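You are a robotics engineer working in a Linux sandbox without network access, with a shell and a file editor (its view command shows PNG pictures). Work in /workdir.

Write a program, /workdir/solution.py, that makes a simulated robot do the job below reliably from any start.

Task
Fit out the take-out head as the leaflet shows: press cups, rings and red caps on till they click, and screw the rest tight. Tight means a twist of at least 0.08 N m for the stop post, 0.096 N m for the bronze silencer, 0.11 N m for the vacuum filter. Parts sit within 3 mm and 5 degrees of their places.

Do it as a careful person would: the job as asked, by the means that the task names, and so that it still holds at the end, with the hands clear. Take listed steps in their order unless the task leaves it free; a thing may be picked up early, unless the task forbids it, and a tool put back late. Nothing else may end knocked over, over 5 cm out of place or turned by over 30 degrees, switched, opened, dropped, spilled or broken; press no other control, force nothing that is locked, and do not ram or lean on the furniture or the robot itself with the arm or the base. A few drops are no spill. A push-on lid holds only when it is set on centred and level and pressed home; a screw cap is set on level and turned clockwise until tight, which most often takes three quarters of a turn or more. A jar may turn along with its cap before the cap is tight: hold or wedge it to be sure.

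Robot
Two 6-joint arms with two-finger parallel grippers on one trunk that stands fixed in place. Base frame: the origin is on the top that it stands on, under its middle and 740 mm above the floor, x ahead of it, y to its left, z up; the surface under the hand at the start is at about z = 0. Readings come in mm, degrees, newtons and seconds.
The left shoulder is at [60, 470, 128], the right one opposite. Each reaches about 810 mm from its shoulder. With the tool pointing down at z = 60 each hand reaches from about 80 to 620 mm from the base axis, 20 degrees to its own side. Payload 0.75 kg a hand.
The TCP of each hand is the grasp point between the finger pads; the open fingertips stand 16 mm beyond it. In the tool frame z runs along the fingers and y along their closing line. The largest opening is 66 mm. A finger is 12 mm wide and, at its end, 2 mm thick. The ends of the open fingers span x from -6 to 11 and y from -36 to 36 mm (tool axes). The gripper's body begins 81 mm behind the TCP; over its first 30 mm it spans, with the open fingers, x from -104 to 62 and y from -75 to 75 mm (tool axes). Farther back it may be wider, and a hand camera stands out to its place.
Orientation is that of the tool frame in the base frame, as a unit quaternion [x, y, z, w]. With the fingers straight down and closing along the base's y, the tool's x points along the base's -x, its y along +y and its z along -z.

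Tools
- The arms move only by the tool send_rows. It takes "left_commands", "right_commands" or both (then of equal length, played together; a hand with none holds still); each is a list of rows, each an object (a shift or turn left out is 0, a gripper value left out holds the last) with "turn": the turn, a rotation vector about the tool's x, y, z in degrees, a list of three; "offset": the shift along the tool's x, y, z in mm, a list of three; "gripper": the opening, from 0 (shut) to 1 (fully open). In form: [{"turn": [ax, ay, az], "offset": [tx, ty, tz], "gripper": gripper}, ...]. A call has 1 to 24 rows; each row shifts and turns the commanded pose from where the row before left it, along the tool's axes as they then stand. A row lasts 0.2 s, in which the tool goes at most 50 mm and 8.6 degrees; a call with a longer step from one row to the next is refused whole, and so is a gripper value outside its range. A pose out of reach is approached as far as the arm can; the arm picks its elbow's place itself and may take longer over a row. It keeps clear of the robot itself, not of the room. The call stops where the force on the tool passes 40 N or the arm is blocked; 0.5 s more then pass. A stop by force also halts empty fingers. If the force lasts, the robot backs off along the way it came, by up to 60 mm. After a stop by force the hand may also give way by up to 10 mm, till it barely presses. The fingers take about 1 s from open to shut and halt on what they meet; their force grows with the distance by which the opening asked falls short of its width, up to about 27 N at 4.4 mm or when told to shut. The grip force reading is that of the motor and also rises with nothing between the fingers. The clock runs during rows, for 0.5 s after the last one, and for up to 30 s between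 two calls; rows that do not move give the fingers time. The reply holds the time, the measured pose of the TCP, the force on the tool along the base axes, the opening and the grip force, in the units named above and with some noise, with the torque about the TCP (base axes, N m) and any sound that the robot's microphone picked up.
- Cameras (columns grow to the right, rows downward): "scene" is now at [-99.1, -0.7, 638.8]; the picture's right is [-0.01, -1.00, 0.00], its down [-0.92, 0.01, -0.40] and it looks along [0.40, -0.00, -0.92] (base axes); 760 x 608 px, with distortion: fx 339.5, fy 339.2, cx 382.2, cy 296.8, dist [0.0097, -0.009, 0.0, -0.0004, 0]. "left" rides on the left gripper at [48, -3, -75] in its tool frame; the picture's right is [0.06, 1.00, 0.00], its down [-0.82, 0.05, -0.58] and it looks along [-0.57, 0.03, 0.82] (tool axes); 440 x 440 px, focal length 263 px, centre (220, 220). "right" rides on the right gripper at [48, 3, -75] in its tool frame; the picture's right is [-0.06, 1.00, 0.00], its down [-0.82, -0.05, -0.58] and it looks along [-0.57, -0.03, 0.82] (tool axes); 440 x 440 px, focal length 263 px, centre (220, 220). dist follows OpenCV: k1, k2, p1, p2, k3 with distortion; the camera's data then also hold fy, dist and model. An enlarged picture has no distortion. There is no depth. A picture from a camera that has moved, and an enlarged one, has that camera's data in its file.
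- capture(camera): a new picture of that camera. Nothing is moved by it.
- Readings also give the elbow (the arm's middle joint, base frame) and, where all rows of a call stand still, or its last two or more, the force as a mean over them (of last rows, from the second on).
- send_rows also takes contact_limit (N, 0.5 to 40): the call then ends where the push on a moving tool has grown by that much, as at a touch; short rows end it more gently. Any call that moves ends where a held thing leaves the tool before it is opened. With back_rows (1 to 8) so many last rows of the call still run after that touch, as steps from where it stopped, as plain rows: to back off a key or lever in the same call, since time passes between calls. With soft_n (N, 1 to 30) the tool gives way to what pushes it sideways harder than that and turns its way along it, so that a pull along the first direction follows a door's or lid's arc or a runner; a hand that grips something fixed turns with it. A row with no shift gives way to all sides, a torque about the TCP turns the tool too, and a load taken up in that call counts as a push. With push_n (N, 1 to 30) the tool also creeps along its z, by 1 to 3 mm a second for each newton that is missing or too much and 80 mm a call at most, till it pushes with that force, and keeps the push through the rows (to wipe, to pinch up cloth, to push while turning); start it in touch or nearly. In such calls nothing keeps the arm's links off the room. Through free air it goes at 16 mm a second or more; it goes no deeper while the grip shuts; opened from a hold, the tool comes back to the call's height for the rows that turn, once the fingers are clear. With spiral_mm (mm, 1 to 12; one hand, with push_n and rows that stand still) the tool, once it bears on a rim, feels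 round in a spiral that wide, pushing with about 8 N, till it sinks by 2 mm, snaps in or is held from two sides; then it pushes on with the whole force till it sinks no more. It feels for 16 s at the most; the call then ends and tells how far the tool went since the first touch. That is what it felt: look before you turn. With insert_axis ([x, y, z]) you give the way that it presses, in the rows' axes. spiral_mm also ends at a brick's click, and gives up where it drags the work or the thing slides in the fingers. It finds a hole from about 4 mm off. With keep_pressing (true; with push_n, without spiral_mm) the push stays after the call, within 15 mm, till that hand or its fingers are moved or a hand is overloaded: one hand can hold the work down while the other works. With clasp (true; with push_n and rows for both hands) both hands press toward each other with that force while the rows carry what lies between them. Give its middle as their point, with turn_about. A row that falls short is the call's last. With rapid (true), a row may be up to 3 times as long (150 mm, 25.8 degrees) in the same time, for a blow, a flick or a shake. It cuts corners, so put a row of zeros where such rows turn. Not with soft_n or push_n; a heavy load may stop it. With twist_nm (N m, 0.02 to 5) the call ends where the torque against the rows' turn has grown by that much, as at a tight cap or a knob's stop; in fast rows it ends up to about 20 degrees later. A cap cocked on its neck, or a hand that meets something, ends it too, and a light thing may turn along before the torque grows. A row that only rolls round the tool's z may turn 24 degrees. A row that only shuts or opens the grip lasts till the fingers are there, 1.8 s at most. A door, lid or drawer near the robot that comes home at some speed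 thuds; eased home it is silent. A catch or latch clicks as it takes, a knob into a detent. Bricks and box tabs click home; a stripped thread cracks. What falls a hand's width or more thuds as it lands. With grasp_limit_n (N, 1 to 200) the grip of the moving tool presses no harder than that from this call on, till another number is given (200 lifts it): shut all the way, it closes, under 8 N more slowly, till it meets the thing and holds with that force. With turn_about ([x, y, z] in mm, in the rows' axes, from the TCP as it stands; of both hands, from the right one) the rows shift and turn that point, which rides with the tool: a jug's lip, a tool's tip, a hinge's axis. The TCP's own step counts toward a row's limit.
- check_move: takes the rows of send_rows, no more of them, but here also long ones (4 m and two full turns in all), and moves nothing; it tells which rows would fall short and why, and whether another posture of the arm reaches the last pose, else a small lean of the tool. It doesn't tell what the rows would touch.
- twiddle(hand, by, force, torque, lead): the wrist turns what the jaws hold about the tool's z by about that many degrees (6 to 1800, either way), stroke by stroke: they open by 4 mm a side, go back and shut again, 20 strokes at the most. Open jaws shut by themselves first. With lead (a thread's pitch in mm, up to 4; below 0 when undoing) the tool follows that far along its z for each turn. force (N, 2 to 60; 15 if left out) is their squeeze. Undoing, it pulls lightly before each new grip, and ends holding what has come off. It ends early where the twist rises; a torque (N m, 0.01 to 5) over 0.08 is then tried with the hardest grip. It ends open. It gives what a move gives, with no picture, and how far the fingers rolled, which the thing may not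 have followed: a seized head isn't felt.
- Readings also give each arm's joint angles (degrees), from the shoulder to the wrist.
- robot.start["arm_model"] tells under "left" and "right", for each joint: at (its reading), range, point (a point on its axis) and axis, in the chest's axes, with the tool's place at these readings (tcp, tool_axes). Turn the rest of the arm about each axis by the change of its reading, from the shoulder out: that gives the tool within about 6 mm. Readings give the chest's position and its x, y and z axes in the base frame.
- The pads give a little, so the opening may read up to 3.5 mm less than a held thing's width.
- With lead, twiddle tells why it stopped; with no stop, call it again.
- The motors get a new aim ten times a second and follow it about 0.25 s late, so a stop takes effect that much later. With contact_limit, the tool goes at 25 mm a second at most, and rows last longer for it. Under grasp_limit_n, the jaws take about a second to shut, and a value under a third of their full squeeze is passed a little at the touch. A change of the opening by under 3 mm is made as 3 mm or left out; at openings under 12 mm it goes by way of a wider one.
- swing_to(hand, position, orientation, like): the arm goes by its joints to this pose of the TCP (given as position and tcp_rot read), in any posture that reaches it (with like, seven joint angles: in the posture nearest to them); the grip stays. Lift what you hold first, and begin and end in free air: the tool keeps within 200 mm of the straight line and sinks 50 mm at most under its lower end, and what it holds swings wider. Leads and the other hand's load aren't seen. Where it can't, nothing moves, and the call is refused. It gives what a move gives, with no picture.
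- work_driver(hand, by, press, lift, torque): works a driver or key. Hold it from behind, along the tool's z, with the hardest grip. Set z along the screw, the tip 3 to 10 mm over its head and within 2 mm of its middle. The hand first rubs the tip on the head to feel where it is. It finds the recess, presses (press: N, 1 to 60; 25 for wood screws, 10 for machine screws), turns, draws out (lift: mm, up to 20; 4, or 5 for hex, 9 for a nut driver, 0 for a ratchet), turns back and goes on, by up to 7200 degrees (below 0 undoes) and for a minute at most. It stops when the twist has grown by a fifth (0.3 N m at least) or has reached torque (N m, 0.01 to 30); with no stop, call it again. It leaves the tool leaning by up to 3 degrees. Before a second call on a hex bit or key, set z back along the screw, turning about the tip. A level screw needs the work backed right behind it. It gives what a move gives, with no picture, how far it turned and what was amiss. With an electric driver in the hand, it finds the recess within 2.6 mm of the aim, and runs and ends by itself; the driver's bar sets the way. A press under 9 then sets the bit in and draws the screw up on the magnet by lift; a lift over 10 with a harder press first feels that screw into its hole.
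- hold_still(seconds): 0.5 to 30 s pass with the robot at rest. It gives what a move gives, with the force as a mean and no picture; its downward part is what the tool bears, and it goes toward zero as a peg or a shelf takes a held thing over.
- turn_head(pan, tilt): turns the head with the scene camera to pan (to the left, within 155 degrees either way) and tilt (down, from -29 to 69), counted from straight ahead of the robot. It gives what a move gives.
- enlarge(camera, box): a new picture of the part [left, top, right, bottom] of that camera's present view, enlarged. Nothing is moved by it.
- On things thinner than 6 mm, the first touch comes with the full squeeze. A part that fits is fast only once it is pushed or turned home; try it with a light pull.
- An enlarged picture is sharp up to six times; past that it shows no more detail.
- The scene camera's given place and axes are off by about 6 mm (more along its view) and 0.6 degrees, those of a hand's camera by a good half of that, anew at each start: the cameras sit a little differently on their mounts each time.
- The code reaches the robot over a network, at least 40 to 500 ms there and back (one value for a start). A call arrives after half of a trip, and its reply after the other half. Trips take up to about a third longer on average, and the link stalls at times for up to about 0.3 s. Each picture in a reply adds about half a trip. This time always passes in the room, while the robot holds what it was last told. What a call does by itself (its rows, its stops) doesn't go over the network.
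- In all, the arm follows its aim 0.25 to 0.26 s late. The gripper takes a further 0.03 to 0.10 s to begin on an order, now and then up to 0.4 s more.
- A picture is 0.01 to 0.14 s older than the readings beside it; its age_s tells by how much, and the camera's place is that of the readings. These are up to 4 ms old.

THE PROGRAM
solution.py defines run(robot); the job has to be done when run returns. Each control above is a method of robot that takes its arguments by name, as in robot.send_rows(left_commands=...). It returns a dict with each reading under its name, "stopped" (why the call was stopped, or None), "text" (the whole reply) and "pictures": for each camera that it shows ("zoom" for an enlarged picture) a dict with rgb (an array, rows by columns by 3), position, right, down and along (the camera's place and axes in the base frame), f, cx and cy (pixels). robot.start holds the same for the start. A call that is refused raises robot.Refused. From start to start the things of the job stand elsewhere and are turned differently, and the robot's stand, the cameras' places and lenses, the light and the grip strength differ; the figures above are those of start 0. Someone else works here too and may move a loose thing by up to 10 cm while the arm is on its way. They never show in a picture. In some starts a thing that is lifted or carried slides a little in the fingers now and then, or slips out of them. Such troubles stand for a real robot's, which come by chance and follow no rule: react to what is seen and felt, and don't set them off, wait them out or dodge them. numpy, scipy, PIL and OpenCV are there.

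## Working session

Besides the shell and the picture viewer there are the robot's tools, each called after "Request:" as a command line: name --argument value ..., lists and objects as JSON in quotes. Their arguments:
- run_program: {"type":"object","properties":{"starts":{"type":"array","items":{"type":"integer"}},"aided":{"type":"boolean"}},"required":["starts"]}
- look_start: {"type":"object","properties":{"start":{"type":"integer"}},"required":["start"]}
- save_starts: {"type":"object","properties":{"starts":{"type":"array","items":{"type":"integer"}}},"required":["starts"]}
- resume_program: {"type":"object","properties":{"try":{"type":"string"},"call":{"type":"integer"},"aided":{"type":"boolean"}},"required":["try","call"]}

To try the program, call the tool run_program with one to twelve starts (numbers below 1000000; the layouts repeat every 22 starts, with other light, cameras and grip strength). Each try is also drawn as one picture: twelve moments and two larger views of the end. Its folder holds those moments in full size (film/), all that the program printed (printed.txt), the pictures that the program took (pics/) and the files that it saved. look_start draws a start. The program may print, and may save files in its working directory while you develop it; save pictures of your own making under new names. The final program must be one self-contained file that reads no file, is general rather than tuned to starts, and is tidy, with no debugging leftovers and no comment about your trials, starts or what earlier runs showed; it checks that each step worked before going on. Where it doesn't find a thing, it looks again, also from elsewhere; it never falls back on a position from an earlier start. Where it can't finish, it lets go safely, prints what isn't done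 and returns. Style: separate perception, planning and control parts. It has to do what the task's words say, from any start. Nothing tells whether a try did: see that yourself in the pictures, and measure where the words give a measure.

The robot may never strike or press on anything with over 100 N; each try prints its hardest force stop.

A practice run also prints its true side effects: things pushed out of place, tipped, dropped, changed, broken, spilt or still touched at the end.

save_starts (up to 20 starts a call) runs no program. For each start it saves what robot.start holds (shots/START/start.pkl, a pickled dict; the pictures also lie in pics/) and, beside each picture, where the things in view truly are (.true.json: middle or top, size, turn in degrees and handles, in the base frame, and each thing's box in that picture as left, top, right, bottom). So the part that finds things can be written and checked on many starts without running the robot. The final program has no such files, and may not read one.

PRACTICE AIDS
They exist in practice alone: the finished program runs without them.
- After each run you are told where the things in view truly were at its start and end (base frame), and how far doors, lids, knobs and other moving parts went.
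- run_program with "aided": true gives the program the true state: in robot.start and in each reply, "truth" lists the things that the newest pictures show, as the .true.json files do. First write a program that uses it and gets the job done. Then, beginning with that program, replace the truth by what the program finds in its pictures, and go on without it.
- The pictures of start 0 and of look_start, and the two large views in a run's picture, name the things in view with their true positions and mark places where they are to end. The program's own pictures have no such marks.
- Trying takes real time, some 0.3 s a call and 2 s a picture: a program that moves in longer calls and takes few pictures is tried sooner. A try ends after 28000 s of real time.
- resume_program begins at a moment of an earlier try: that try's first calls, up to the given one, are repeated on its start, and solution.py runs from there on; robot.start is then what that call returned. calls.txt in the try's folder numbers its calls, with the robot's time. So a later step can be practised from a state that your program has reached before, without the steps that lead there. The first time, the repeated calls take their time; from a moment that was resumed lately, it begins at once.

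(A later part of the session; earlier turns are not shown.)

```bash
cd /workdir; cat dev/lib.py dev/a12.py dev/x.py; cat mont.py
```

```text
import sys,glob,pickle,json,time
sys.path.insert(0,'/workdir')
for _f in sorted(glob.glob('/workdir/src/*.py')): exec(compile(open(_f).read(),_f,'exec'),globals())
import mont
np.set_printoptions(precision=2, suppress=True, linewidth=200)
def given(p): return frame_of(np.array([p['right'],p['down'],p['along']]).T,p['position'])
def draw(pic,pose,outline,width=1.,sc=2,im=None,mask=True,col=None):
    if im is None:
        im=np.clip(pic.colours[...,::-1]**.8*3.0,0,255).astype(np.uint8)
        if mask: im[cv2.morphologyEx((pic.clear>0).astype(np.uint8),cv2.MORPH_GRADIENT,np.ones((2,2)))>0]=(255,255,0)
        im=cv2.resize(im,None,fx=sc,fy=sc,interpolation=cv2.INTER_CUBIC)
    s=np.array([1,width,1]); eye=inv(pose)[:3,3]
    for e in outline(eye/s,np.clip(3*norm(eye)/pic.focal,1,2.5)):
        for u,v in pic.project(carry(pose,e.points*s)):
            if abs(u)<4000 and abs(v)<4000: cv2.circle(im,(int((u*sc-.5)*8),int((v*sc-.5)*8)),9,col or ((255,0,255) if e.inside else (0,255,0)),-1,cv2.LINE_AA,3)
    return im
exec(open('/workdir/dev/lib.py').read())
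CAL=dict(left=([0.71,0.24,0.54,-2.02,-0.99,-0.62],[-2.0,-3.39,-1.65,-0.08,0.46,0.35]),right=([-1.47,0.14,-0.15,1.59,1.90,-4.85],[1.4,1.69,-0.77,0.24,0.23,0.18]))
K=dict(cup=CUP,cap=CAP,ring=RING,silencer=SILENCER,filter=FILTER,post=POST)
ims=[]; seen=set()
for run in ('014','015','016'):
  L=[e for e in pickle.load(open(f'/workdir/runs/{run}_start2/log.pkl','rb')) if e[0]=='pic']
  for e in L:
    _,side,tag,box,p,r,_=e
    if not (tag.startswith(('up ','over ')) and box) : continue
    k=K[tag.split()[1]]
    if run!='014' and k is SILENCER: continue
    M=inv(frame_of(Rotation.from_quat(r[side+'_tcp_rot']).as_matrix(),r[side+'_position']))@given(p)@nudge(np.array(CAL[side][1]))
    pic=Picture.of(p); w=r[side+'_grip_width']
    for h in finger_hulls(w): pic.cover(carry(inv(M),h))
    z=dict(cup=20,cap=24,ring=33,silencer=28.6,filter=28.6,post=28.5)[tag.split()[1]]; H=frame((0,0,z),(0,180,0))
    t=time.time(); f=align([pic],k.solid.outline,inv(M)@H,np.diag([2,.5,1.5,1,4,.01])**2,(3,2,1,.6,.6),k is POST,k.squash if w<16 else .9 if k is CUP else 1,.1 if k is CUP else 1e-4)
    print(tag,w,step_of(inv(H)@M@f.pose),'w %.2f sup %.2f len %.0f'%(f.width,f.support,f.length),np.sqrt(np.diag(inv(f.information+np.diag([2,.5,1.5,1,4,.01])**2*0+inv(np.diag([2,.5,1.5,1,4,.01])**2))))[:5],'%.2f'%(time.time()-t))
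    if k not in seen or k is RING: ims.append(draw(pic,f.pose,k.solid.outline,f.width)[0:720,110:770]); seen.add(k)
mont.mont(ims,'/workdir/v/a.png',4,500)
import pickle
np.set_printoptions(precision=2, suppress=True, linewidth=220)
LOG=[]
CAL=dict(left=([0.71,0.24,0.54,-2.02,-0.99,-0.62],[-2.0,-3.39,-1.65,-0.08,0.46,0.35]),right=([-1.47,0.14,-0.15,1.59,1.90,-4.85],[1.4,1.69,-0.77,0.24,0.23,0.18]))
PL=frame((171,8,0),(0,0,12))
class XArm:
    def __init__(s,robot,side):
        s.r=robot; s.side=side; st=pickle.load(open('/workdir/shots/2/start.pkl','rb')) if 'arm_model' not in robot.start else robot.start
        s.K=Chain(st['arm_model'][side],frame(st['chest position'])); s.dq=np.array(CAL[side][0]); s.read(robot.start); s.qc=s.q.copy(); s.lag=np.zeros(6)
    def read(s,r):
        s.last=r; T=frame_of(Rotation.from_quat(r[s.side+'_tcp_rot']).as_matrix(),r[s.side+'_position'])
        s.q=s.K.inverse(T,np.array(r[s.side+'_joint angles'])[s.K.JOINTS]); s.T=s.K.forward(s.q+s.dq); s.w=r[s.side+'_grip_width']; s.F=np.array(r[s.side+'_force'])
    def note(s,tag,goal=None,text=False):
        r=s.last; LOG.append((tag,s.side,s.qc.copy(),s.q.copy(),s.T.copy(),{k:v for k,v in r.items() if k!='pictures'}))
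        e='' if goal is None else 'err %s %s'%(s.T[:3,3]-goal[:3,3],step_of(s.T@inv(goal))[3:])
        print('%-8s t%.0f'%(tag,r['t']),s.T[:3,3],e,'lag',s.q-s.qc,'F',s.F,'w',s.w,r[s.side+'_grip_force'],r['stopped'] or '')
        if text or 'click' in r['text'] or 'sound' in r['text'] or 'heard' in r['text']:
            print('   >>',' | '.join(l for l in r['text'].split('\n') if not l.startswith(('left','right','chest','head','t:'))))
    def swing(s,T):
        q=s.K.inverse(T,s.q)-s.dq; P=s.K.forward(q)
        s.read(s.r.swing_to(hand=s.side,position=P[:3,3].tolist(),orientation=Rotation.from_matrix(P[:3,:3]).as_quat().tolist())); s.qc=q; s.note('swing',T)
    def rows(s,qc,step):
        if abs(qc[5]-s.qc[5])>9 and abs(qc-s.qc)[:5].max()<1e-6:
            sg=np.sign(s.K.solve(s.q)[1][3:,5]@s.T[:3,2]); n=int(np.ceil(abs(qc[5]-s.qc[5])/20)); return [dict(turn=[0,0,float(sg*(qc[5]-s.qc[5])/n)])]*n
        A=s.K.forward(s.qc); B=s.K.forward(qc); d=step_of(inv(A)@B); n=max(1,int(np.ceil(max(norm(d[:3])/step,norm(d[3:])/8))))
        P=[between(A,B,i/n) for i in range(n+1)]; return [dict(offset=v[:3].tolist(),turn=v[3:].tolist()) for v in (step_of(inv(a)@b) for a,b in zip(P,P[1:]))]
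    def send(s,rows,**kw):
        for i in range(0,len(rows),24): s.read(s.r.send_rows(**{s.side+'_commands':rows[i:i+24]},**kw))
    def go(s,T,step=30,tag='go',grip=None,lag=True,**kw):
        qc=s.K.inverse(T,s.q+s.dq)-s.dq-(s.lag if lag else 0); rows=s.rows(qc,step)
        if grip is not None: rows[0]['gripper']=grip/66
        s.send(rows,**kw); s.qc=qc; s.note(tag,T,text=bool(kw))
    def descend(s,T,hs=(25,12,5,0)):
        for h in hs:
            s.go(raised(T,h),5,'desc'); s.lag=s.q-s.qc
    def trim(s,T,tol=.5,n=8):
        for i in range(n):
            e=s.T[:3,3]-T[:3,3]
            if norm(e[:2])<tol: break
            J=s.K.solve(s.q+s.dq)[1]; d=np.linalg.solve(J,np.r_[-e[:2],0,0,0,0]); qc=s.qc+d*.8
            s.send(s.rows(qc,5)); s.qc=qc; s.note('trim',T)
        s.lag=s.q-s.qc
    def grip(s,w,**kw):
        s.send([dict(gripper=w/66),{},{}],**kw); s.note('grip')
    def shot(s,tag,box=None,cam=None):
        cam=cam or s.side
        r=s.r.capture(camera=cam) if box is None else s.r.enlarge(camera=cam,box=[int(b) for b in box])
        p=list(r['pictures'].values())[0]; LOG.append(('pic',cam,tag,box,p,s.last,r.get('truth'))); return p
    def pick(s,xy,z,yaw,w,xo=3.):
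        G=pointing_down((xy[0],xy[1],z),yaw)@frame((-xo,0,0)); s.lag[:]=0
        s.go(raised(G,130),grip=w); s.go(raised(G,60)); s.shot('pre'); s.descend(G,(40,20,8,0)); s.trim(G); s.shot('at'); s.grip(0); s.shot('held')
        s.part=inv(s.T)@frame((xy[0],xy[1],0)); s.part[1,3]=0; print('part in tool',s.part[:3,3],s.part[:3,2])
        s.lag[:]=0; s.go(raised(G,130)); s.shot('up'); s.shot('up',[140,110,300,270])
    def seat(s,site,yaw):
        G=pointing_down((0,0,0),yaw); G[:3,3]=carry(PL,site)-G[:3,:3]@s.part[:3,3]; return G
def save(): pickle.dump(LOG,open('log.pkl','wb'))
def jrows(s,path):
    P=[s.K.forward(q) for q in [s.qc]+list(path)]; s.qc=np.array(path[-1]); return [dict(offset=v[:3].tolist(),turn=v[3:].tolist()) for v in (step_of(inv(a)@b) for a,b in zip(P,P[1:]))]
XArm.jrows=jrows
def Q(s,T): return s.K.inverse(T,s.q+s.dq)-s.dq
def approach(s,G,tol=.5,n=6,h=22):
    q=Q(s,G); up=Q(s,raised(G,h))-q; up[2]=min(up[2],-2.5); up[1]-=1.5; up+=np.array([.5,0,0,1.,1,1.5]); Ls=[]
    s.send(s.rows(q+up-s.lag,30)); s.qc=q+up-s.lag
    for i in range(n):
        s.send(s.jrows([q-s.lag+up*k for k in [1,1,.7,.45,.25,.12,.04,0]])); Ls.append(s.q-s.qc); s.lag=np.mean(Ls[-2:],0); e=s.T[:3,3]-G[:3,3]
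        if norm(e[:2])<tol and abs(e[2])<1.5: break
    s.lag=s.q-s.qc; return e,i
def pick2(s,name,near,z,yaw,w,xo=1.,**kw):
    s.lag[:]=0; xy=near
    for i in range(4):
        s.go(pointing_down((*xy,z+110),yaw),grip=w,tag='hover'); s.shot('pre',cam='scene'); tr=LOG[-1][6]; s.shot('pre'); tr=list(tr)+list(LOG[-1][6])
        new=min([t['centre'][:2] for t in tr if name in t['name']],key=lambda c:norm(np.subtract(c,xy)))
        if norm(np.subtract(new,xy))<2: break
        xy=new
    G=pointing_down((*xy,z),yaw)@frame((-xo,0,0)); e,i=approach(s,raised(G,0),.7,h=30); s.shot('at'); s.grip(0,**kw)
    s.part=inv(s.T)@frame((*xy,0)); s.part[1,3]=0; print('part in tool',s.part[:3,3],s.part[:3,2])
    s.lag[:]=0; s.go(raised(G,130),tag='lift'); s.shot('up',[140,110,300,270])
def sink(s,G,hs,tag):
    out=[]
    for h in hs:
        s.send(s.jrows([Q(s,raised(G,h))-s.lag])); out.append(np.r_[h,s.T[:3,3]-G[:3,3],s.F])
        if 'click' in s.last['text']: print('CLICK',h)
    o=np.array(out); print(tag,'cmd',o[:,0],'\n     z  ',o[:,3].round(1),'\n     x',o[:,1].round(1),'y',o[:,2].round(1),'Fz',o[:,6].round(0))
XArm.Q=Q;XArm.approach=approach;XArm.pick2=pick2;XArm.sink=sink
def lagm(s,q,d):
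    r=np.hypot(*(s.K.forward(q)[:2,3]-s.K.shoulder[:2]))
    plus=np.array([-.1,-.2+.0012*(r-172),-.1,-.24,-.3,-.2]); minus=np.array([.06,min(2.3,.95+.0048*(r-172)),.87+max(0,r-400)*.0017,.22,.28,.07])
    return np.where(d>0,plus,minus)
def follow(s,qs,grip=None,**kw):
    if not hasattr(s,'dirs'): s.dirs=np.ones(6); s.drift=np.zeros(6)
    aims=[]; q0=s.q
    for i,q in enumerate(qs):
        d=np.where(abs(q-q0)>.02,np.sign(q-q0),s.dirs)
        if i==0 and (d!=s.dirs)[1:3].any(): aims.append(s.qc+.85*(lagm(s,q0,s.dirs)-lagm(s,q0,d)))
        s.dirs=d; aims.append(q-lagm(s,q,d)-s.drift); q0=q
    rows=[]
    for a in aims: rows+=s.rows(a,45); s.qc=a
    if grip is not None: rows[0]['gripper']=grip/66
    s.send(rows,**kw)
def move(s,T,step=30,tag='move',grip=None):
    d=step_of(inv(s.T)@T); n=max(1,int(np.ceil(max(norm(d[:3])/step,norm(d[3:])/7)))); qs=[]; q=s.q+s.dq
    for i in range(n): q=s.K.inverse(between(s.T,T,(i+1)/n),q); qs.append(q-s.dq)
    follow(s,qs,grip)
    if tag: s.note(tag,T)
def settle(s,G,tol=.5,n=6,h=20):
    q=Q(s,G); up=Q(s,raised(G,h))-q+[.4,-.6,0,.8,.5,1.]; D=[]
    for i in range(n):
        if s.T[2,3]<G[2,3]+h-5: move(s,raised(G,h*.6),4,None)
        follow(s,[q+up*k for k in [1.15,1,.7,.45,.25,.12,.04,0]]); D.append(s.q-s.qc-lagm(s,q,s.dirs)); s.drift=np.mean(D[-2:],0); e=s.T[:3,3]-G[:3,3]
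        if norm(e[:2])<tol and abs(e[2])<1.5: break
    s.lag=s.q-s.qc; print('settle',e,i,'drift',s.drift)
def pick3(s,name,near,z,yaw,w,xo=1.,**kw):
    xy=near
    for i in range(4):
        move(s,pointing_down((*xy,135),yaw),grip=w,tag=None); move(s,pointing_down((*xy,z+60),yaw),tag=None); s.shot('pre',cam='scene'); tr=LOG[-1][6]; s.shot('pre '+name); tr=list(tr)+list(LOG[-1][6])
        new=min([t['centre'][:2] for t in tr if name in t['name']],key=lambda c:norm(np.subtract(c,xy)))
        if norm(np.subtract(new,xy))<2: break
        xy=new; move(s,raised(s.T,60),tag=None)
    G=pointing_down((*xy,z),yaw)@frame((-xo,0,0)); settle(s,G,.8,h=30); s.shot('at '+name); s.grip(0,**kw)
    s.part=inv(s.T)@frame((*xy,0)); s.part[1,3]=0; print(name,'part in tool',s.part[:3,3],s.part[:3,2])
    move(s,raised(G,10),4,'lift10'); move(s,raised(G,135-z),tag=None); s.shot('up '+name); s.shot('up '+name,[120,110,320,310])
def shove(s,G,Fs,tag):
    out=[]
    for F in Fs:
        H=G.copy(); H[2,3]=s.T[2,3]; q=Q(s,H); J=s.K.solve(q)[1]; tau=-np.degrees(J[2])/1000*F
        s.send(s.jrows([q-s.lag+np.degrees([0,tau[1]/125,tau[2]/190*.7,0,0,0])])); out.append(np.r_[F,s.T[:3,3]-G[:3,3],s.F])
        t=[l for l in s.last['text'].split('\n') if not l.startswith(('left','right','chest','head','t:','stops so','truth'))]
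        if t: print('   F',F,t)
    o=np.array(out); print(tag,'cmd',o[:,0],'\n     z  ',o[:,3].round(1),'\n     x',o[:,1].round(1),'y',o[:,2].round(1),'Fz',o[:,6].round(0))
def put(s,name,site,yaw,entry,Fs):
    G=s.seat(site,yaw); move(s,raised(G,135-G[2,3]),tag=None); move(s,raised(G,entry+35),tag=None); s.shot('over '+name); s.shot('over '+name,[120,110,320,310])
    settle(s,raised(G,entry+2),.4); s.sink(G,np.arange(entry,max(entry-9,-3),-2.),name+' sink'); s.shot('in '+name,[120,110,320,310]); shove(s,G,Fs,name+' shove'); s.shot('in2 '+name,[120,110,320,310]); return G
def leave(s,G,w,name):
    H=G.copy(); H[2,3]=s.T[2,3]; s.send(s.jrows([Q(s,H)-s.lag-[0,.5,.2,0,0,0]])); s.grip(w); move(s,raised(G,30),8,'leave'); s.shot('after '+name); s.shot('after '+name,[120,60,320,260]); move(s,raised(G,135-G[2,3]),tag=None)
def heard(s): return [l for l in s.last['text'].split('\n') if not l.startswith(('left','right','chest','head ','t:','stops so','truth'))]
def shove(s,G,Fs,tag,step=2.5):
    out=[]
    for F in Fs:
        H=G.copy(); H[2,3]=s.T[2,3]-(step if F<=0 else 1); q=Q(s,H); J=s.K.solve(q)[1]; tau=-np.degrees(J[2])/1000*F
        a=q-s.lag+np.degrees([0,tau[1]/125,tau[2]/190*.7,0,0,0]); s.send(s.rows(a,10)); s.qc=a; out.append(np.r_[F,s.T[:3,3]-G[:3,3],s.F,s.w])
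        t=heard(s)
        if s.last['stopped']: s.qc=s.q.copy()
        if t: print('   F',F,t); break
    o=np.array(out); print(tag,'cmd',o[:,0],'\n     z  ',o[:,3].round(1),'\n     x',o[:,1].round(1),'y',o[:,2].round(1),'Fz',o[:,6].round(0),'w',o[-1,7])
def put(s,name,site,yaw,entry,Fs):
    G=s.seat(site,yaw); move(s,raised(G,135-G[2,3]),tag=None); move(s,raised(G,entry+35),tag=None); s.shot('over '+name); s.shot('over '+name,[120,110,320,310])
    settle(s,raised(G,entry+1.5),.4); shove(s,G,Fs,name+' shove'); s.shot('in2 '+name,[120,110,320,310]); return G
def leave(s,G,w,name):
    H=G.copy(); H[2,3]=s.T[2,3]; a=Q(s,H)-s.lag-[0,.8,.4,0,0,0]; s.send(s.rows(a,20)); s.qc=a; s.grip(w); move(s,raised(G,30),8,'leave'); s.shot('after '+name); s.shot('after '+name,[120,60,320,260]); move(s,raised(G,135-G[2,3]),tag=None)
def screw(s,G,name,w,strokes,step=30,n=8):
    sg=np.sign(s.K.solve(s.q)[1][3:,5]@s.T[:3,2])
    for k in range(strokes):
        out=[]
        for i in range(n):
            H=s.K.forward(s.q+s.dq); H[:2,3]=G[:2,3]+0*H[:2,3]; 
            a=s.qc.copy(); a[5]+=sg*step; s.send(s.rows(a,10)+[{},{},{}]); s.qc=a; t=heard(s)
            tz=s.last[s.side+'_ft_torque'][2]; out.append([s.T[2,3]-G[2,3],*(s.T[:2,3]-G[:2,3]),tz*100,s.F[2],sg*(s.qc[5]-s.q[5]),s.w])
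            if t: print(t)
        s.shot('scr',[120,110,320,310]); tr=[(t['centre'],t['yaw'],t['tilt']) for t in LOG[-1][6] if name in t['name'] or 'plate' in t['name']]
        o=np.array(out).T; print(name,k,'z',o[0].round(1),'xy',o[1:3,-1].round(1),'F',o[4,-1],'w',o[6,-1],'\n    tz',o[3],'lag',o[5].round(2),tr)
        s.grip(w); a=s.qc.copy(); a[5]-=sg*step*n; s.send(s.rows(a,10)); s.qc=a
        if k<strokes-1:
            H=G.copy(); H[2,3]=G[2,3]+o[0,-1]; settle(s,H,.6,h=8); s.grip(0); shove(s,G,[2],'')
def screw(s,G,name,w,tw,n=12):
    sg=np.sign(s.K.solve(s.q)[1][3:,5]@s.T[:3,2]); q5=s.q[5]; tot=0
    def rep(tag):
        s.shot('scr',[120,110,320,310]); tr=[(t['centre'],t['yaw']) for t in LOG[-1][6] if (name in t['name'] and t['centre'][2]>40) or 'plate' in t['name']]
        print(name,tag,'e',s.T[:3,3]-G[:3,3],'yaw %.1f'%yaw_of(s.T),'tz',s.last[s.side+'_ft_torque'][2],'F',s.F,'lag %.2f'%(sg*(s.qc[5]-s.q[5])),s.w,tr,heard(s))
    for k in range(8):
        q0=s.q[5]; s.send([dict(turn=[0,0,20.])]*n,twist_nm=tw); s.qc[5]+=sg*20*n; tot+=sg*(s.q[5]-q0); rep('stroke %d %.0f'%(k,tot))
        if s.last['stopped']: break
        if k==0:
            H=G.copy(); H[2,3]=s.T[2,3]; a=s.K.inverse(frame((*(H[:3,3]-s.T[:3,3]),))@s.T,s.q+s.dq)-s.dq-s.lag-[0,.7,.3,0,0,0]; s.send(s.rows(a,10)); s.qc=a
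        s.send([dict(gripper=w/66)]); s.send([dict(turn=[0,0,-20.])]*n); s.qc[5]-=sg*20*n; s.send([dict(gripper=0)])
    s.qc=s.q.copy()
    for i in range(8):
        s.send([dict(turn=[0,0,5.])]); s.qc[5]+=sg*5; rep('more')
    s.send([dict(gripper=w/66)]); rep('open')
import sys,cv2,numpy as np
def mont(files,out,cols=3,h=440,labels=True):
    ims=[]
    for f in files:
        im=cv2.imread(f) if isinstance(f,str) else f
        im=cv2.resize(im,(int(im.shape[1]*h/im.shape[0]),h),interpolation=cv2.INTER_AREA if im.shape[0]>h else cv2.INTER_CUBIC)
        if labels and isinstance(f,str): cv2.putText(im,f.split('/')[-1][:-4],(4,14),0,.5,(255,0,255),1)
        ims.append(im)
    w=max(i.shape[1] for i in ims)
    ims=[np.pad(i,((0,0),(0,w-i.shape[1]),(0,0))) for i in ims]
    while len(ims)%cols: ims.append(ims[0]*0)
    cv2.imwrite(out,np.vstack([np.hstack(ims[i:i+cols]) for i in range(0,len(ims),cols)]))
if __name__=='__main__':
    mont(sys.argv[3:],'v/a.png',int(sys.argv[1]),int(sys.argv[2]))
```

View /workdir/start0/pics/000_scene.png

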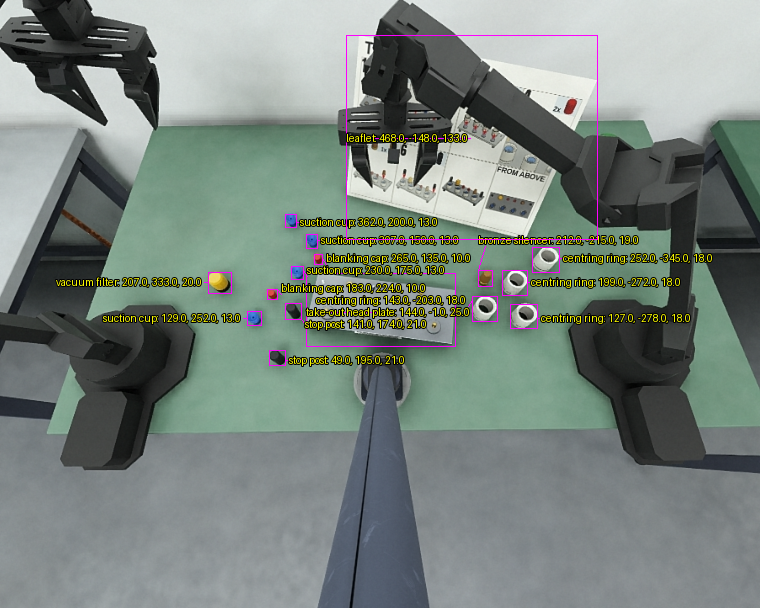

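```bash
cd /workdir; ls shots/0 shots/0/pics; cat shots/0/pics/000_scene.true.json | head -c 3500; echo; python -c "
import pickle
s=pickle.load(open('shots/0/start.pkl','rb'))
print(s.keys()); print(s['arm_model']); print({k:v for k,v in s['pictures']['scene'].items() if k!='rgb'}); print(s['text'])
"; cat dev/a11.py | head -80; ls runs/006_start2 runs/014_start2
```

```text
shots/0:
pics
start.pkl

shots/0/pics:
000_left.json
000_left.png
000_left.true.json
000_right.json
000_right.png
000_right.true.json
000_scene.json
000_scene.png
000_scene.true.json
{"time_s": 0.0, "things": [{"name": "take-out head plate", "centre": [144.0, -1.0, 25.0], "size": [280.0, 112.0, 50.0], "yaw": -98.0, "tilt": 0, "foot_top_z": [0.0, 50.0], "box": [306, 273, 455, 346]}, {"name": "suction cup", "centre": [362.0, 200.0, 13.0], "size": [22.0, 22.0, 25.0], "yaw": -55.0, "tilt": 0, "foot_top_z": [0.0, 25.0], "box": [285, 214, 296, 227]}, {"name": "centring ring", "centre": [143.0, -203.0, 18.0], "size": [39.0, 39.0, 36.0], "yaw": -83.0, "tilt": 0, "foot_top_z": [0.0, 36.0], "box": [472, 296, 497, 321]}, {"name": "suction cup", "centre": [129.0, 252.0, 13.0], "size": [22.0, 22.0, 25.0], "yaw": -112.0, "tilt": 0, "foot_top_z": [0.0, 25.0], "box": [247, 311, 261, 325]}, {"name": "centring ring", "centre": [127.0, -278.0, 18.0], "size": [39.0, 39.0, 36.0], "yaw": -79.0, "tilt": 0, "foot_top_z": [0.0, 36.0], "box": [510, 304, 537, 328]}, {"name": "suction cup", "centre": [307.0, 150.0, 13.0], "size": [22.0, 22.0, 25.0], "yaw": -70.0, "tilt": 0, "foot_top_z": [0.0, 25.0], "box": [306, 234, 317, 248]}, {"name": "centring ring", "centre": [199.0, -272.0, 18.0], "size": [39.0, 39.0, 36.0], "yaw": -95.0, "tilt": 0, "foot_top_z": [0.0, 36.0], "box": [502, 270, 527, 295]}, {"name": "suction cup", "centre":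 [230.0, 175.0, 13.0], "size": [22.0, 22.0, 25.0], "yaw": -91.0, "tilt": 0, "foot_top_z": [0.0, 25.0], "box": [291, 266, 303, 279]}, {"name": "centring ring", "centre": [252.0, -345.0, 18.0], "size": [39.0, 39.0, 36.0], "yaw": -75.0, "tilt": 0, "foot_top_z": [0.0, 36.0], "box": [532, 247, 559, 272]}, {"name": "blanking cap", "centre": [183.0, 224.0, 10.0], "size": [15.0, 15.0, 20.0], "yaw": -83.0, "tilt": 0, "foot_top_z": [0.0, 20.0], "box": [267, 289, 277, 299]}, {"name": "stop post", "centre": [49.0, 195.0, 21.0], "size": [19.0, 19.0, 42.0], "yaw": -124.0, "tilt": 0, "foot_top_z": [0.0, 42.0], "box": [269, 350, 285, 365]}, {"name": "blanking cap", "centre": [265.0, 135.0, 10.0], "size": [15.0, 15.0, 20.0], "yaw": -91.0, "tilt": 0, "foot_top_z": [0.0, 20.0], "box": [314, 254, 322, 264]}, {"name": "stop post", "centre": [141.0, 174.0, 21.0], "size": [19.0, 19.0, 42.0], "yaw": -116.0, "tilt": 0, "foot_top_z": [0.0, 42.0], "box": [285, 303, 301, 319]}, {"name": "bronze silencer", "centre": [212.0, -215.0, 19.0], "size": [22.0, 22.0, 38.0], "yaw": -57.0, "tilt": 0, "foot_top_z": [0.0, 38.0], "box": [478, 270, 492, 286]}, {"name": "vacuum filter", "centre": [207.0, 333.0, 20.0], "size": [30.0, 30.0, 40.0], "yaw": -93.0, "tilt": 0, "foot_top_z": [0.0, 40.0], "box": [208, 272, 231, 293]}, {"name": "leaflet", "centre": [468.0, -148.0, 133.0], "size": [420.0, 193.0, 265.0], "yaw": -108.0, "tilt": 0, "foot_top_z": [0.0, 265.0], "box": [346, 35, 597, 239]}]}
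dict_keys(['stopped', 'text', 't', 'left_position', 'left_tcp_rot', 'left_force', 'left_ft_torque', 'left_grip_width', 'left_grip_force', 'left_joint angles', 'left_elbow', 'right_position', 'right_tcp_rot', 'right_force', 'right_ft_torque', 'right_grip_width', 'right_grip_force', 'right_joint angles', 'right_elbow', 'chest position', 'chest axes', 'head pan, tilt', 'pictures', 'arm_model'])
{'left': {'at': [29.42, -12.07, 0.0, 83.46, 0.0, 109.21, 29.3], 'range': [[-175.0, 175.0], [-104.0, 70.0], [0.0, 0.0], [2.0, 178.0], [-175.0, 175.0], [-105.0, 126.0], [-175.0, 175.0]], 'point': [[60.0, 470.0, -48.0], [60.0, 470.0, 0.0], [60.0, 470.0, 0.0], [56.1, 472.2, 305.9], [221.2, 379.1, 369.7], [303.7, 332.5, 401.6], [302.8, 333.1, 296.9]], 'axis': [[0.0, 0.0, -1.0], [0.4912, 0.871, 0.0], [0.0, 0.0, 0.0], [0.4912, 0.871, 0.0], [-0.8255, 0.4655, -0.3191], [0.4912, 0.871, 0.0], [0.0091, -0.0051, 0.9999]], 'slides': [False, False, False, False, False, False, False], 'tcp': [302.0, 333.6, 201.9], 'tool_axes': [[-1.0, 0.0013, 0.0083], [0.0013, 1.0, 0.0051], [-0.0083, 0.0051, -1.0]]}, 'right': {'at': [63.07, 35.96, 0.0, 36.24, 0.04, 108.68, 62.95], 'range': [[-175.0, 175.0], [-104.0, 70.0], [0.0, 0.0], [2.0, 178.0], [-175.0, 175.0], [-105.0, 126.0], [-175.0, 175.0]], 'point': [[60.0, -470.0, -48.0], [60.0, -470.0, 0.0], [60.0, -470.0, 0.0], [161.6, -270.0, 207.9], [247.9, -100.2, 269.0], [291.0, -15.3, 299.6], [290.2, -16.7, 194.8]], 'axis': [[0.0, 0.0, 1.0], [-0.8915, 0.453, 0.0], [0.0, 0.0, 0.0], [-0.8915, 0.453, 0.0], [0.4313, 0.8489, 0.3057], [-0.8916, 0.4528, 0.0007], [-0.0075, -0.0133, -0.9999]], 'slides': [False, False, False, False, False, False, False], 'tcp': [289.6, -18.0, 99.9], 'tool_axes': [[-1.0, -0.0013, 0.0068], [-0.0014, 0.9999, -0.0133], [-0.0067, -0.0133, -0.9999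]]}}
{'position': array([-99.1,  -0.7, 638.8]), 'right': array([-0.0118, -0.9999,  0.    ]), 'down': array([-0.9186,  0.0108, -0.395 ]), 'along': array([ 0.395 , -0.0046, -0.9187]), 'f': 339.5, 'cx': 382.2, 'cy': 296.8, 'fy': 339.2, 'dist': array([ 0.0097, -0.009 ,  0.    , -0.0004,  0.    ]), 'model': 'radial', 'age_s': 0.019}
t: 0.0
left_position: [301.9, 333.8, 329.8]
left_tcp_rot: [0.0, 1.0, 0.003, -0.004]
left_force: [0.3, -0.8, 0.1]
left_ft_torque: [0.01, -0.04, 0.01]
left_grip_width: 65.9
left_grip_force: 0.0
left_joint angles: [29.4, -12.1, 0.0, 83.5, 0.0, 109.2, 29.3]
left_elbow: [56.0, 471.9, 433.8]
right_position: [289.6, -17.8, 227.9]
right_tcp_rot: [-0.001, 1.0, -0.007, -0.003]
right_force: [-0.3, 0.1, -0.5]
right_ft_torque: [0.0, 0.01, 0.04]
right_grip_width: 65.9
right_grip_force: 0.1
right_joint angles: [63.1, 36.0, 0.0, 36.2, 0.0, 108.7, 63.0]
right_elbow: [162.1, -270.1, 335.9]
chest position: [0.1, 0.0, 127.9]
chest axes: [[1.0, 0.0004, 0.0], [-0.0004, 1.0, 0.0], [0.0, 0.0, 1.0]]
head pan, tilt: [-0.7, 66.7]
import pickle,numpy as np
np.set_printoptions(formatter={'float':lambda x:'%6.2f'%x},linewidth=200)
A=[]
for s in (2,0,1):
    L=pickle.load(open(f'runs/012_start{s}/log.pkl','rb'))
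    for tag,side,qc,q,q0,w,(T,J,P) in L:
        Jm=J.copy(); Jm[:3]=np.degrees(J[:3])/1000; tau=Jm.T@w
        r=np.hypot(*(T[:2,3]-P[1][:2])); A.append((s,side,tag,r,q-qc,tau,q))
for s in (2,0,1):
  for side in ('left','right'):
    if side=='right' and s!=0: continue
    print(s,side)
    B=[a for a in A if a[0]==s and a[1]==side]
    for i in range(0,20,4):
        d=B[i:i+4:2];u=B[i+1:i+4:2]; m=lambda X,k:np.mean([x[k] for x in X],0)
        print('r%4.0f'%B[i][3],'down',m(d,4),'up',m(u,4),'|tau',m(d,5)[:5],m(u,5)[:5])
for j in range(6):
    X=np.array([[a[5][j],1,a[3]/400-1] for a in A]); y=np.array([a[4][j] for a in A]); c=np.linalg.lstsq(X,y,rcond=None)[0]; print(j,c,'%.3f'%(y-X@c).std())
runs/006_start2:
calls.txt
film
film.png
log.pkl
pics
printed.txt
solution.py

runs/014_start2:
calls.txt
film
film.png
log.pkl
pics
printed.txt
solution.py
```

```bash
cd /workdir; cat dev/e4.py | head -50; ls runs/006_start2/pics | head -80; python -c "
import pickle
L=pickle.load(open('runs/006_start2/log.pkl','rb'))
print(len(L)); 
for e in L[:6]: print([type(x).__name__ if not isinstance(x,str) else x for x in e])
"; cat dev/base.py
```

```text
def run(robot):
  try:
    L=Arm(robot,'left'); R=Arm(robot,'right')
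    L.swing([400,400,150],Rz(-100)@DOWN); L.go([400,420,70],Rz(-100)@DOWN)
    for w in (66,50,40,30,22,15,8,0):
        L.go(L.cp,L.cR,grip=w/66,still=3); L.shot('fing'); L.shot('fing',[110,80,330,300])
    L.go([300,150,200],DOWN,grip=30/66)
    R.swing([150,50,200],Rz(20)@Ry(-45)@DOWN); R.shot('other')
    R.swing([300,-300,200],DOWN)
    K=Kin(robot.start['arm_model']['left'],np.array(robot.start['chest position']))
    L.swing([170,20,160],DOWN); L.go([170,20,100],DOWN,still=3)
    qc=K.ik(L.cp,L.cR,joints(L.last,'left'))
    def step(dq,tag,still=0):
        nonlocal qc
        qc=qc+dq; p,Rm=K.fk(qc); r=L.go(p,Rm,still=still)
    for j,st,n in ((0,.06,8),(0,-.06,12),(0,.06,8),(1,.1,6),(1,-.3,10),(1,-.1,4),(1,.3,8),(1,.1,4),(2,.1,6),(2,-.25,8),(2,-.1,4),(4,.15,6),(4,-.15,10),(3,.1,5),(3,-.1,8)):
        for i in range(n): step(np.eye(6)[j]*st,'')
  finally: save()
000_left.json
000_left.png
000_right.json
000_right.png
000_scene.json
000_scene.png
001_zoom.json
001_zoom.png
002_zoom.json
002_zoom.png
008_left.json
008_left.png
009_zoom.json
009_zoom.png
010_zoom.json
010_zoom.png
011_zoom.json
011_zoom.png
012_zoom.json
012_zoom.png
016_left.json
016_left.png
018_zoom.json
018_zoom.png
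019_zoom.json
019_zoom.png
020_zoom.json
020_zoom.png
021_zoom.json
021_zoom.png
025_left.json
025_left.png
027_zoom.json
027_zoom.png
028_zoom.json
028_zoom.png
029_zoom.json
029_zoom.png
030_zoom.json
030_zoom.png
035_left.json
035_left.png
036_zoom.json
036_zoom.png
037_zoom.json
037_zoom.png
038_zoom.json
038_zoom.png
039_zoom.json
039_zoom.png
044_left.json
044_left.png
045_zoom.json
045_zoom.png
046_zoom.json
046_zoom.png
047_zoom.json
047_zoom.png
048_zoom.json
048_zoom.png
053_left.json
053_left.png
054_zoom.json
054_zoom.png
055_zoom.json
055_zoom.png
056_zoom.json
056_zoom.png
057_zoom.json
057_zoom.png
061_left.json
061_left.png
062_zoom.json
062_zoom.png
064_zoom.json
064_zoom.png
065_zoom.json
065_zoom.png
066_zoom.json
066_zoom.png
152
['pic', 'scene', 'scene', 'list', 'dict', 'dict', 'list']
['pic', 'scene', 'scene', 'list', 'dict', 'dict', 'list']
['swing', 'left', 'ndarray', 'ndarray', 'dict']
['go', 'left', 'ndarray', 'ndarray', 'dict']
['go', 'left', 'ndarray', 'ndarray', 'dict']
['go', 'left', 'ndarray', 'ndarray', 'dict']
import pickle, os, time, numpy as np, cv2
from scipy.spatial.transform import Rotation as Rot
np.set_printoptions(precision=2, suppress=True, linewidth=200)
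DOWN=np.diag([-1.,1,-1])
def Rz(a): return Rot.from_euler('z',a,degrees=True).as_matrix()
def Ry(a): return Rot.from_euler('y',a,degrees=True).as_matrix()
def Rx(a): return Rot.from_euler('x',a,degrees=True).as_matrix()
LOG=[]
class Arm:
    def __init__(s, robot, side):
        s.r=robot; s.side=side; s.upd(robot.start); s.cp=s.p.copy(); s.cR=s.R.copy()
    def upd(s,r):
        s.last=r; s.p=np.array(r[s.side+'_position']); s.R=Rot.from_quat(r[s.side+'_tcp_rot']).as_matrix()
    def rows(s,p,R,step=30,grip=None):
        rv=Rot.from_matrix(s.cR.T@R).as_rotvec(degrees=True); d=p-s.cp
        n=max(1,int(np.ceil(max(np.linalg.norm(d)/step,np.linalg.norm(rv)/8))))
        out=[];Rk=s.cR
        for i in range(n):
            row=dict(offset=list(map(float,Rk.T@d/n)),turn=list(map(float,rv/n)))
            if grip is not None: row['gripper']=grip
            out.append(row); Rk=Rk@Rot.from_rotvec(rv/n,degrees=True).as_matrix()
        return out
    def note(s,r,tag='go'):
        LOG.append((tag,s.side,s.cp.copy(),s.cR.copy(),r))
        print(tag,s.side,'t',r['t'],'cmd',s.cp,'err',s.p-s.cp,'rot',Rot.from_matrix(s.R@s.cR.T).as_rotvec(degrees=True),'F',r[s.side+'_force'],'w',r[s.side+'_grip_width'],r['stopped'] or '')
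    def swing(s,p,R):
        p=np.array(p,float)
        r=s.r.swing_to(hand=s.side,position=list(map(float,p)),orientation=list(map(float,Rot.from_matrix(R).as_quat()))); s.upd(r); s.cp=p; s.cR=R; s.note(r,'swing'); return r
    def go(s,p,R,step=30,grip=None,still=0,**kw):
        p=np.array(p,float)
        rows=s.rows(p,R,step,grip)+[{}]*still
        for i in range(0,len(rows),24):
            r=s.r.send_rows(**{s.side+'_commands':rows[i:i+24]},**kw)
        s.upd(r); s.cp=p; s.cR=R; s.note(r)
        return r
    def shot(s,tag,box=None,cam=None):
        cam=cam or s.side
        r=s.r.capture(camera=cam) if box is None else s.r.enlarge(camera=cam,box=[int(b) for b in box])
        LOG.append(('pic',cam,tag,box,list(r['pictures'].values())[0],s.last,r.get('truth')))
        return list(r['pictures'].values())[0]
    def tiles(s,tag,n=2,rows=None):
        s.shot(tag); w=440//n
        for i in range(rows or n):
            for j in range(n): s.shot(tag,[j*w,i*w,j*w+w,i*w+w])
def proj(p,X):
    d=np.asarray(X,float)-p['position']; z=d@p['along']
    return np.stack([d@p['right']/z*p['f']+p['cx'],d@p['down']/z*p['f']+p['cy']],-1)
def save(): pickle.dump(LOG,open('log.pkl','wb'))
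```

```bash
cd /workdir; ls runs/014_start2/pics | wc -l; python mont.py 4 440 $(ls runs/006_start2/pics/*left.png | sed -n '2p;3p;5p;7p;9p;10p;11p;12p'); cat dev/a8.py | head -60
```

```text
94
import sys; sys.path.insert(0,'dev'); sys.path.insert(0,'.')
from fit import *
import mont
L=pickle.load(open('runs/008_start2/log.pkl','rb'))
P=[e for e in L if e[0]=='pic' and e[2]=='fing' and e[3] is not None]
ims=[]
for k in (0,3,7):
    e=P[k]; r=e[5]; Tr=T_of(Rot.from_quat(r['left_tcp_rot']).as_matrix(),r['left_position']); M=inv(Tr)@campose(e[4])@ex(np.array([-2.00,-3.39,-1.65,-0.08,0.46,0.35])); w=r['left_grip_width']
    im=cv2.resize(((e[4]['rgb'][...,::-1]/255.)**.6*255).astype('uint8'),None,fx=2,fy=2,interpolation=cv2.INTER_CUBIC)
    X=np.array([(x,s*w/2,z) for s in(1,-1) for x in(-6,0,6) for z in (16,0)]); drawpts(im,px(e[4],ap(inv(M),X)),(255,0,255),2); ims.append(im); print(w)
mont.mont(ims,'v/a.png',3,660)
```

View /workdir/v/a.png

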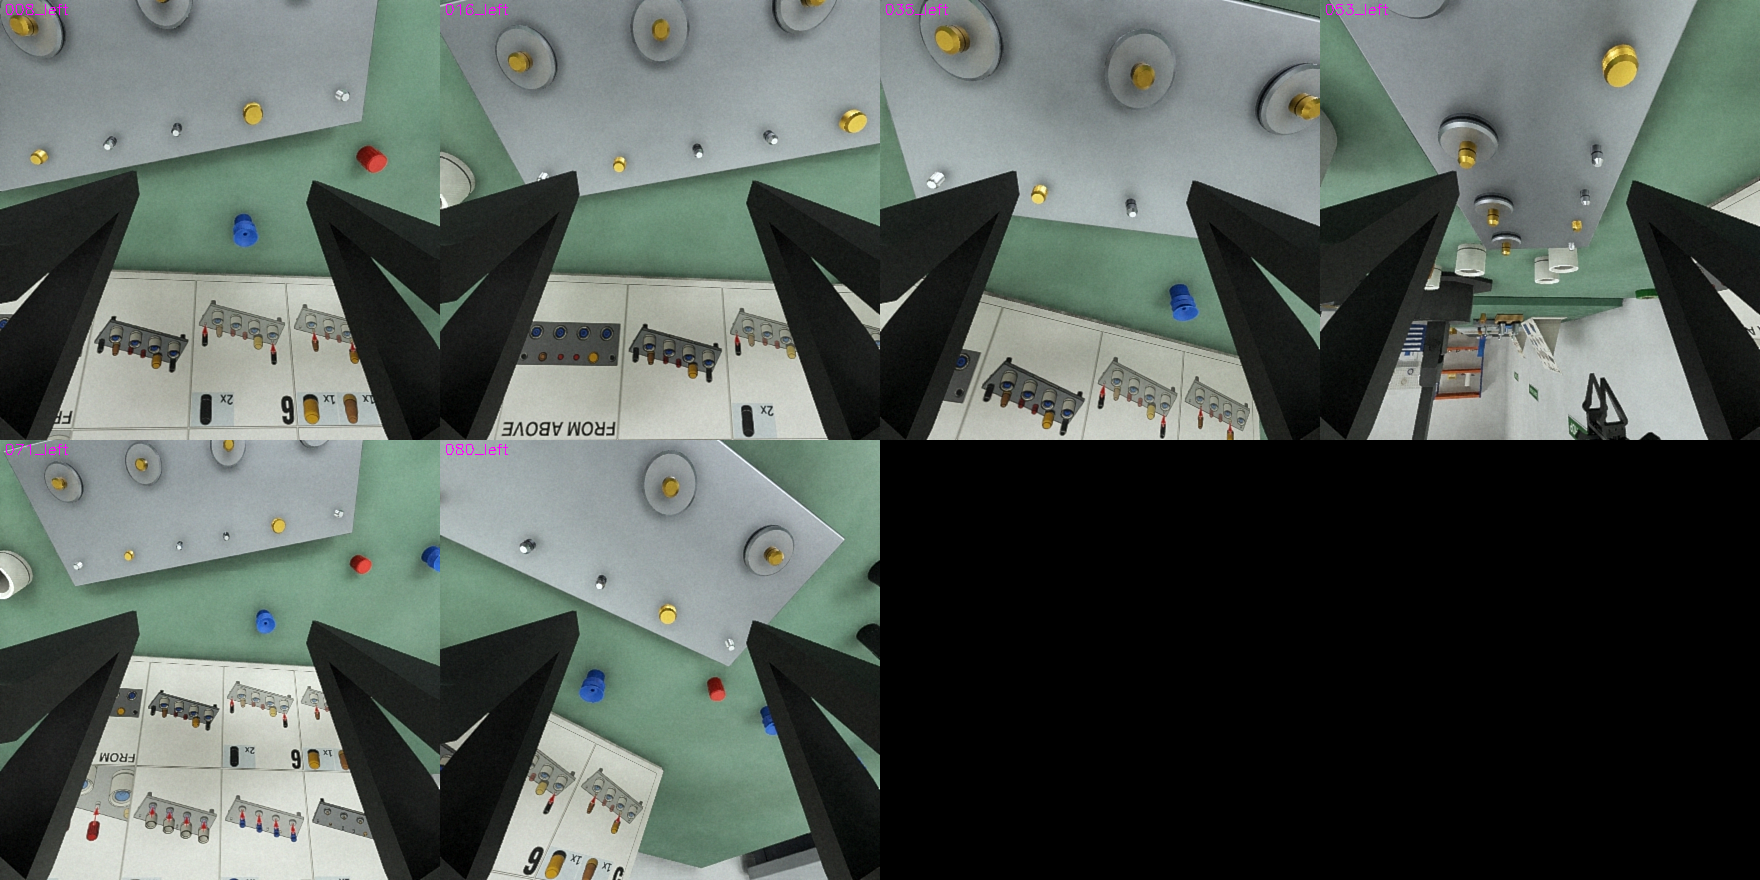

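```bash
cd /workdir; cat runs/006_start2/solution.py | sed -n '/^def run/,$p'; cat dev/fit.py | head -80
```

```text
def run(robot):
  try:
    L=Arm(robot,'left'); R=Arm(robot,'right')
    for b in ([300,220,400,330],[380,215,480,325]): L.shot('scene',b,'scene')
    for A,sg in ((L,1),(R,-1)):
        A.swing([230,sg*200,200],DOWN)
        for k,(p,yaw,tilt) in enumerate([((200,60,140),0,0),((200,-30,130),0,0),((180,70,90),-30,0),((190,-30,90),20,0),((170,40,120),-80,0),((170,60,90),-80,30),((170,120,70),-75,45),((200,30,220),0,0),((170,60,130),40,0)]):
            Rm=Rz(sg*yaw)@Ry(-tilt)@DOWN
            A.go([A.cp[0],A.cp[1],max(A.cp[2],130)],A.cR)
            A.go([p[0],sg*p[1],max(p[2],130)],Rm)
            A.go([p[0],sg*p[1],p[2]],Rm,still=2); A.tiles(f'{A.side}{k}')
        A.go([200,sg*200,200],DOWN)
        A.go([300,sg*400,250],DOWN)
  finally: save()
"""Offline bundle fit of shapes and camera poses to picture edges."""
import numpy as np, cv2, pickle
from scipy.spatial.transform import Rotation as Rot
from scipy.ndimage import map_coordinates, gaussian_filter1d
np.set_printoptions(precision=2, suppress=True, linewidth=200)
def T_of(R,p):
    T=np.eye(4); T[:3,:3]=R; T[:3,3]=p; return T
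def ex(v): return T_of(Rot.from_rotvec(v[3:],degrees=True).as_matrix(),v[:3])
def lg(T): return np.r_[T[:3,3],Rot.from_matrix(T[:3,:3]).as_rotvec(degrees=True)]
def ap(T,X): return X@T[:3,:3].T+T[:3,3]
inv=np.linalg.inv
def campose(p): return T_of(Rot.from_matrix(np.array([p['right'],p['down'],p['along']]).T).as_matrix(),p['position'])
def px(p,Xc): return Xc[...,:2]/Xc[...,2:]*p['f']+[p['cx'],p['cy']]
def chans(rgb):
    f=cv2.GaussianBlur(rgb.astype(np.float32),(0,0),0.7); r,g,b=f[...,0],f[...,1],f[...,2]; m=(r+g+b)/3+12
    return dict(rgb=f,plate=-(g-(r+b)/2)/m*4,brass=(r-b)/m*1.0,blue=(b-g)/m*1.0,red=(r-g)/m,dark=np.log(m)*-1)
def hides(prof,pts,eye,both=False,eps=0.04):
    r,z=prof.T
    zs=np.r_[z,(z[1:]+z[:-1])/2,z[1:]*.25+z[:-1]*.75,z[1:]*.75+z[:-1]*.25]; rs=np.r_[r,(r[1:]+r[:-1])/2,r[1:]*.25+r[:-1]*.75,r[1:]*.75+r[:-1]*.25]
    zz=np.linspace(z.min(),z.max(),30); zs=np.r_[zs,zz]; rs=np.r_[rs,np.interp(zz,z,r)]
    d=eye-pts; t=(zs[None]-pts[:,2:])/d[:,2:]
    q=np.hypot(pts[:,:1]+t*d[:,:1],pts[:,1:2]+t*d[:,1:2])
    ins=q<rs-eps
    if not both: ins&=(t>2e-4)&(t<1)
    return ins.any(1)
def contour(prof,eye,step,creases=()):
    """samples: (index float into profile, phi, kind) kind 0 circle silhouette, 1 limb, 2 crease"""
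    S=[]; rho=np.hypot(*eye[:2]); p0=np.arctan2(eye[1],eye[0])
    for i,(r,z) in enumerate(prof):
        n=max(12,int(2*np.pi*r/step)); ph=np.arange(n)*2*np.pi/n
        S+=[(i,a,0) for a in ph]
        if i+1<len(prof):
            r2,z2=prof[i+1]
            if z2-z<0.8: continue
            k=(r-r2)/(z2-z); c=(r-k*(eye[2]-z))/rho
            if abs(c)<1:
                n=max(1,int(np.hypot(r2-r,z2-z)/step))
                for s in (1,-1): S+=[(i+(j+.5)/n,p0+s*np.arccos(c),1) for j in range(n)]
    S=np.array(S); P=spts(prof,S)
    sil=~hides(prof,P,eye,True)
    cre=~sil&np.isin(S[:,0],creases)&~hides(prof,P,eye)
    S[cre,2]=2
    return S[sil|cre]
def spts(prof,S):
    i=np.arange(len(prof)); r=np.interp(S[:,0],i,prof[:,0]); z=np.interp(S[:,0],i,prof[:,1])
    return np.c_[r*np.cos(S[:,1]),r*np.sin(S[:,1]),z]
def snormals(prof,S,eye):
    P=spts(prof,S); t=np.c_[-np.sin(S[:,1]),np.cos(S[:,1]),0*S[:,1]]
    S2=S.copy(); S2[:,0]+=1e-3; l=S[:,2]==1; t[l]=(spts(prof,S2)-P)[l]
    n=np.cross(t,eye-P); n/=np.linalg.norm(n,axis=1)[:,None]
    return P,n*np.sign((n[:,:2]*P[:,:2]).sum(1))[:,None]
def search(C,uv,nn,chan,rng,darkthr=None):
    s=np.arange(-rng-2,rng+2.01,.5); q=uv[:,None]+s[None,:,None]*nn[:,None]-.5
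    mx,my=q[...,0].astype(np.float32),q[...,1].astype(np.float32)
    col=cv2.remap(C['rgb'],mx,my,cv2.INTER_CUBIC,borderMode=cv2.BORDER_REPLICATE)
    if chan=='any':
        g=np.linalg.norm(col[:,3:-1]-col[:,1:-3],axis=2); g=np.linalg.norm(col[:,2:]-col[:,:-2],axis=2)[:,1:-1]/60
    else:
        v=cv2.remap(C[chan],mx,my,cv2.INTER_CUBIC,borderMode=cv2.BORDER_REPLICATE); g=(v[:,:-2]-v[:,2:])[:,1:-1]
    ss=s[2:-2]; pk=np.zeros_like(g); pk[:,1:-1]=np.where((g[:,1:-1]>=g[:,2:])&(g[:,1:-1]>g[:,:-2]),g[:,1:-1],0)
    k=np.clip((pk*np.exp(-.5*(ss/rng*1.2)**2)).argmax(1),1,len(ss)-2); i=np.arange(len(k))
    a,b,c=g[i,k-1],g[i,k],g[i,k+1]; off=ss[k]+.25*(a-c)/np.minimum(a-2*b+c,-1e-6)
    ok=pk[i,k]>0.06
    h,w=C['rgb'].shape[:2]; ok&=(uv[:,0]>3)&(uv[:,0]<w-3)&(uv[:,1]>3)&(uv[:,1]<h-3)
    if darkthr is not None:
        lum=col.max(2); ok&=(lum[i,np.clip(k+2+6,0,len(s)-1)]>darkthr)
    return off,ok,b
def drawpts(im,uv,col,sc):
    for u,v in uv:
        if abs(u)<5000 and abs(v)<5000: cv2.circle(im,(int((u*sc-.5)*8),int((v*sc-.5)*8)),6,col,-1,cv2.LINE_AA,3)
```

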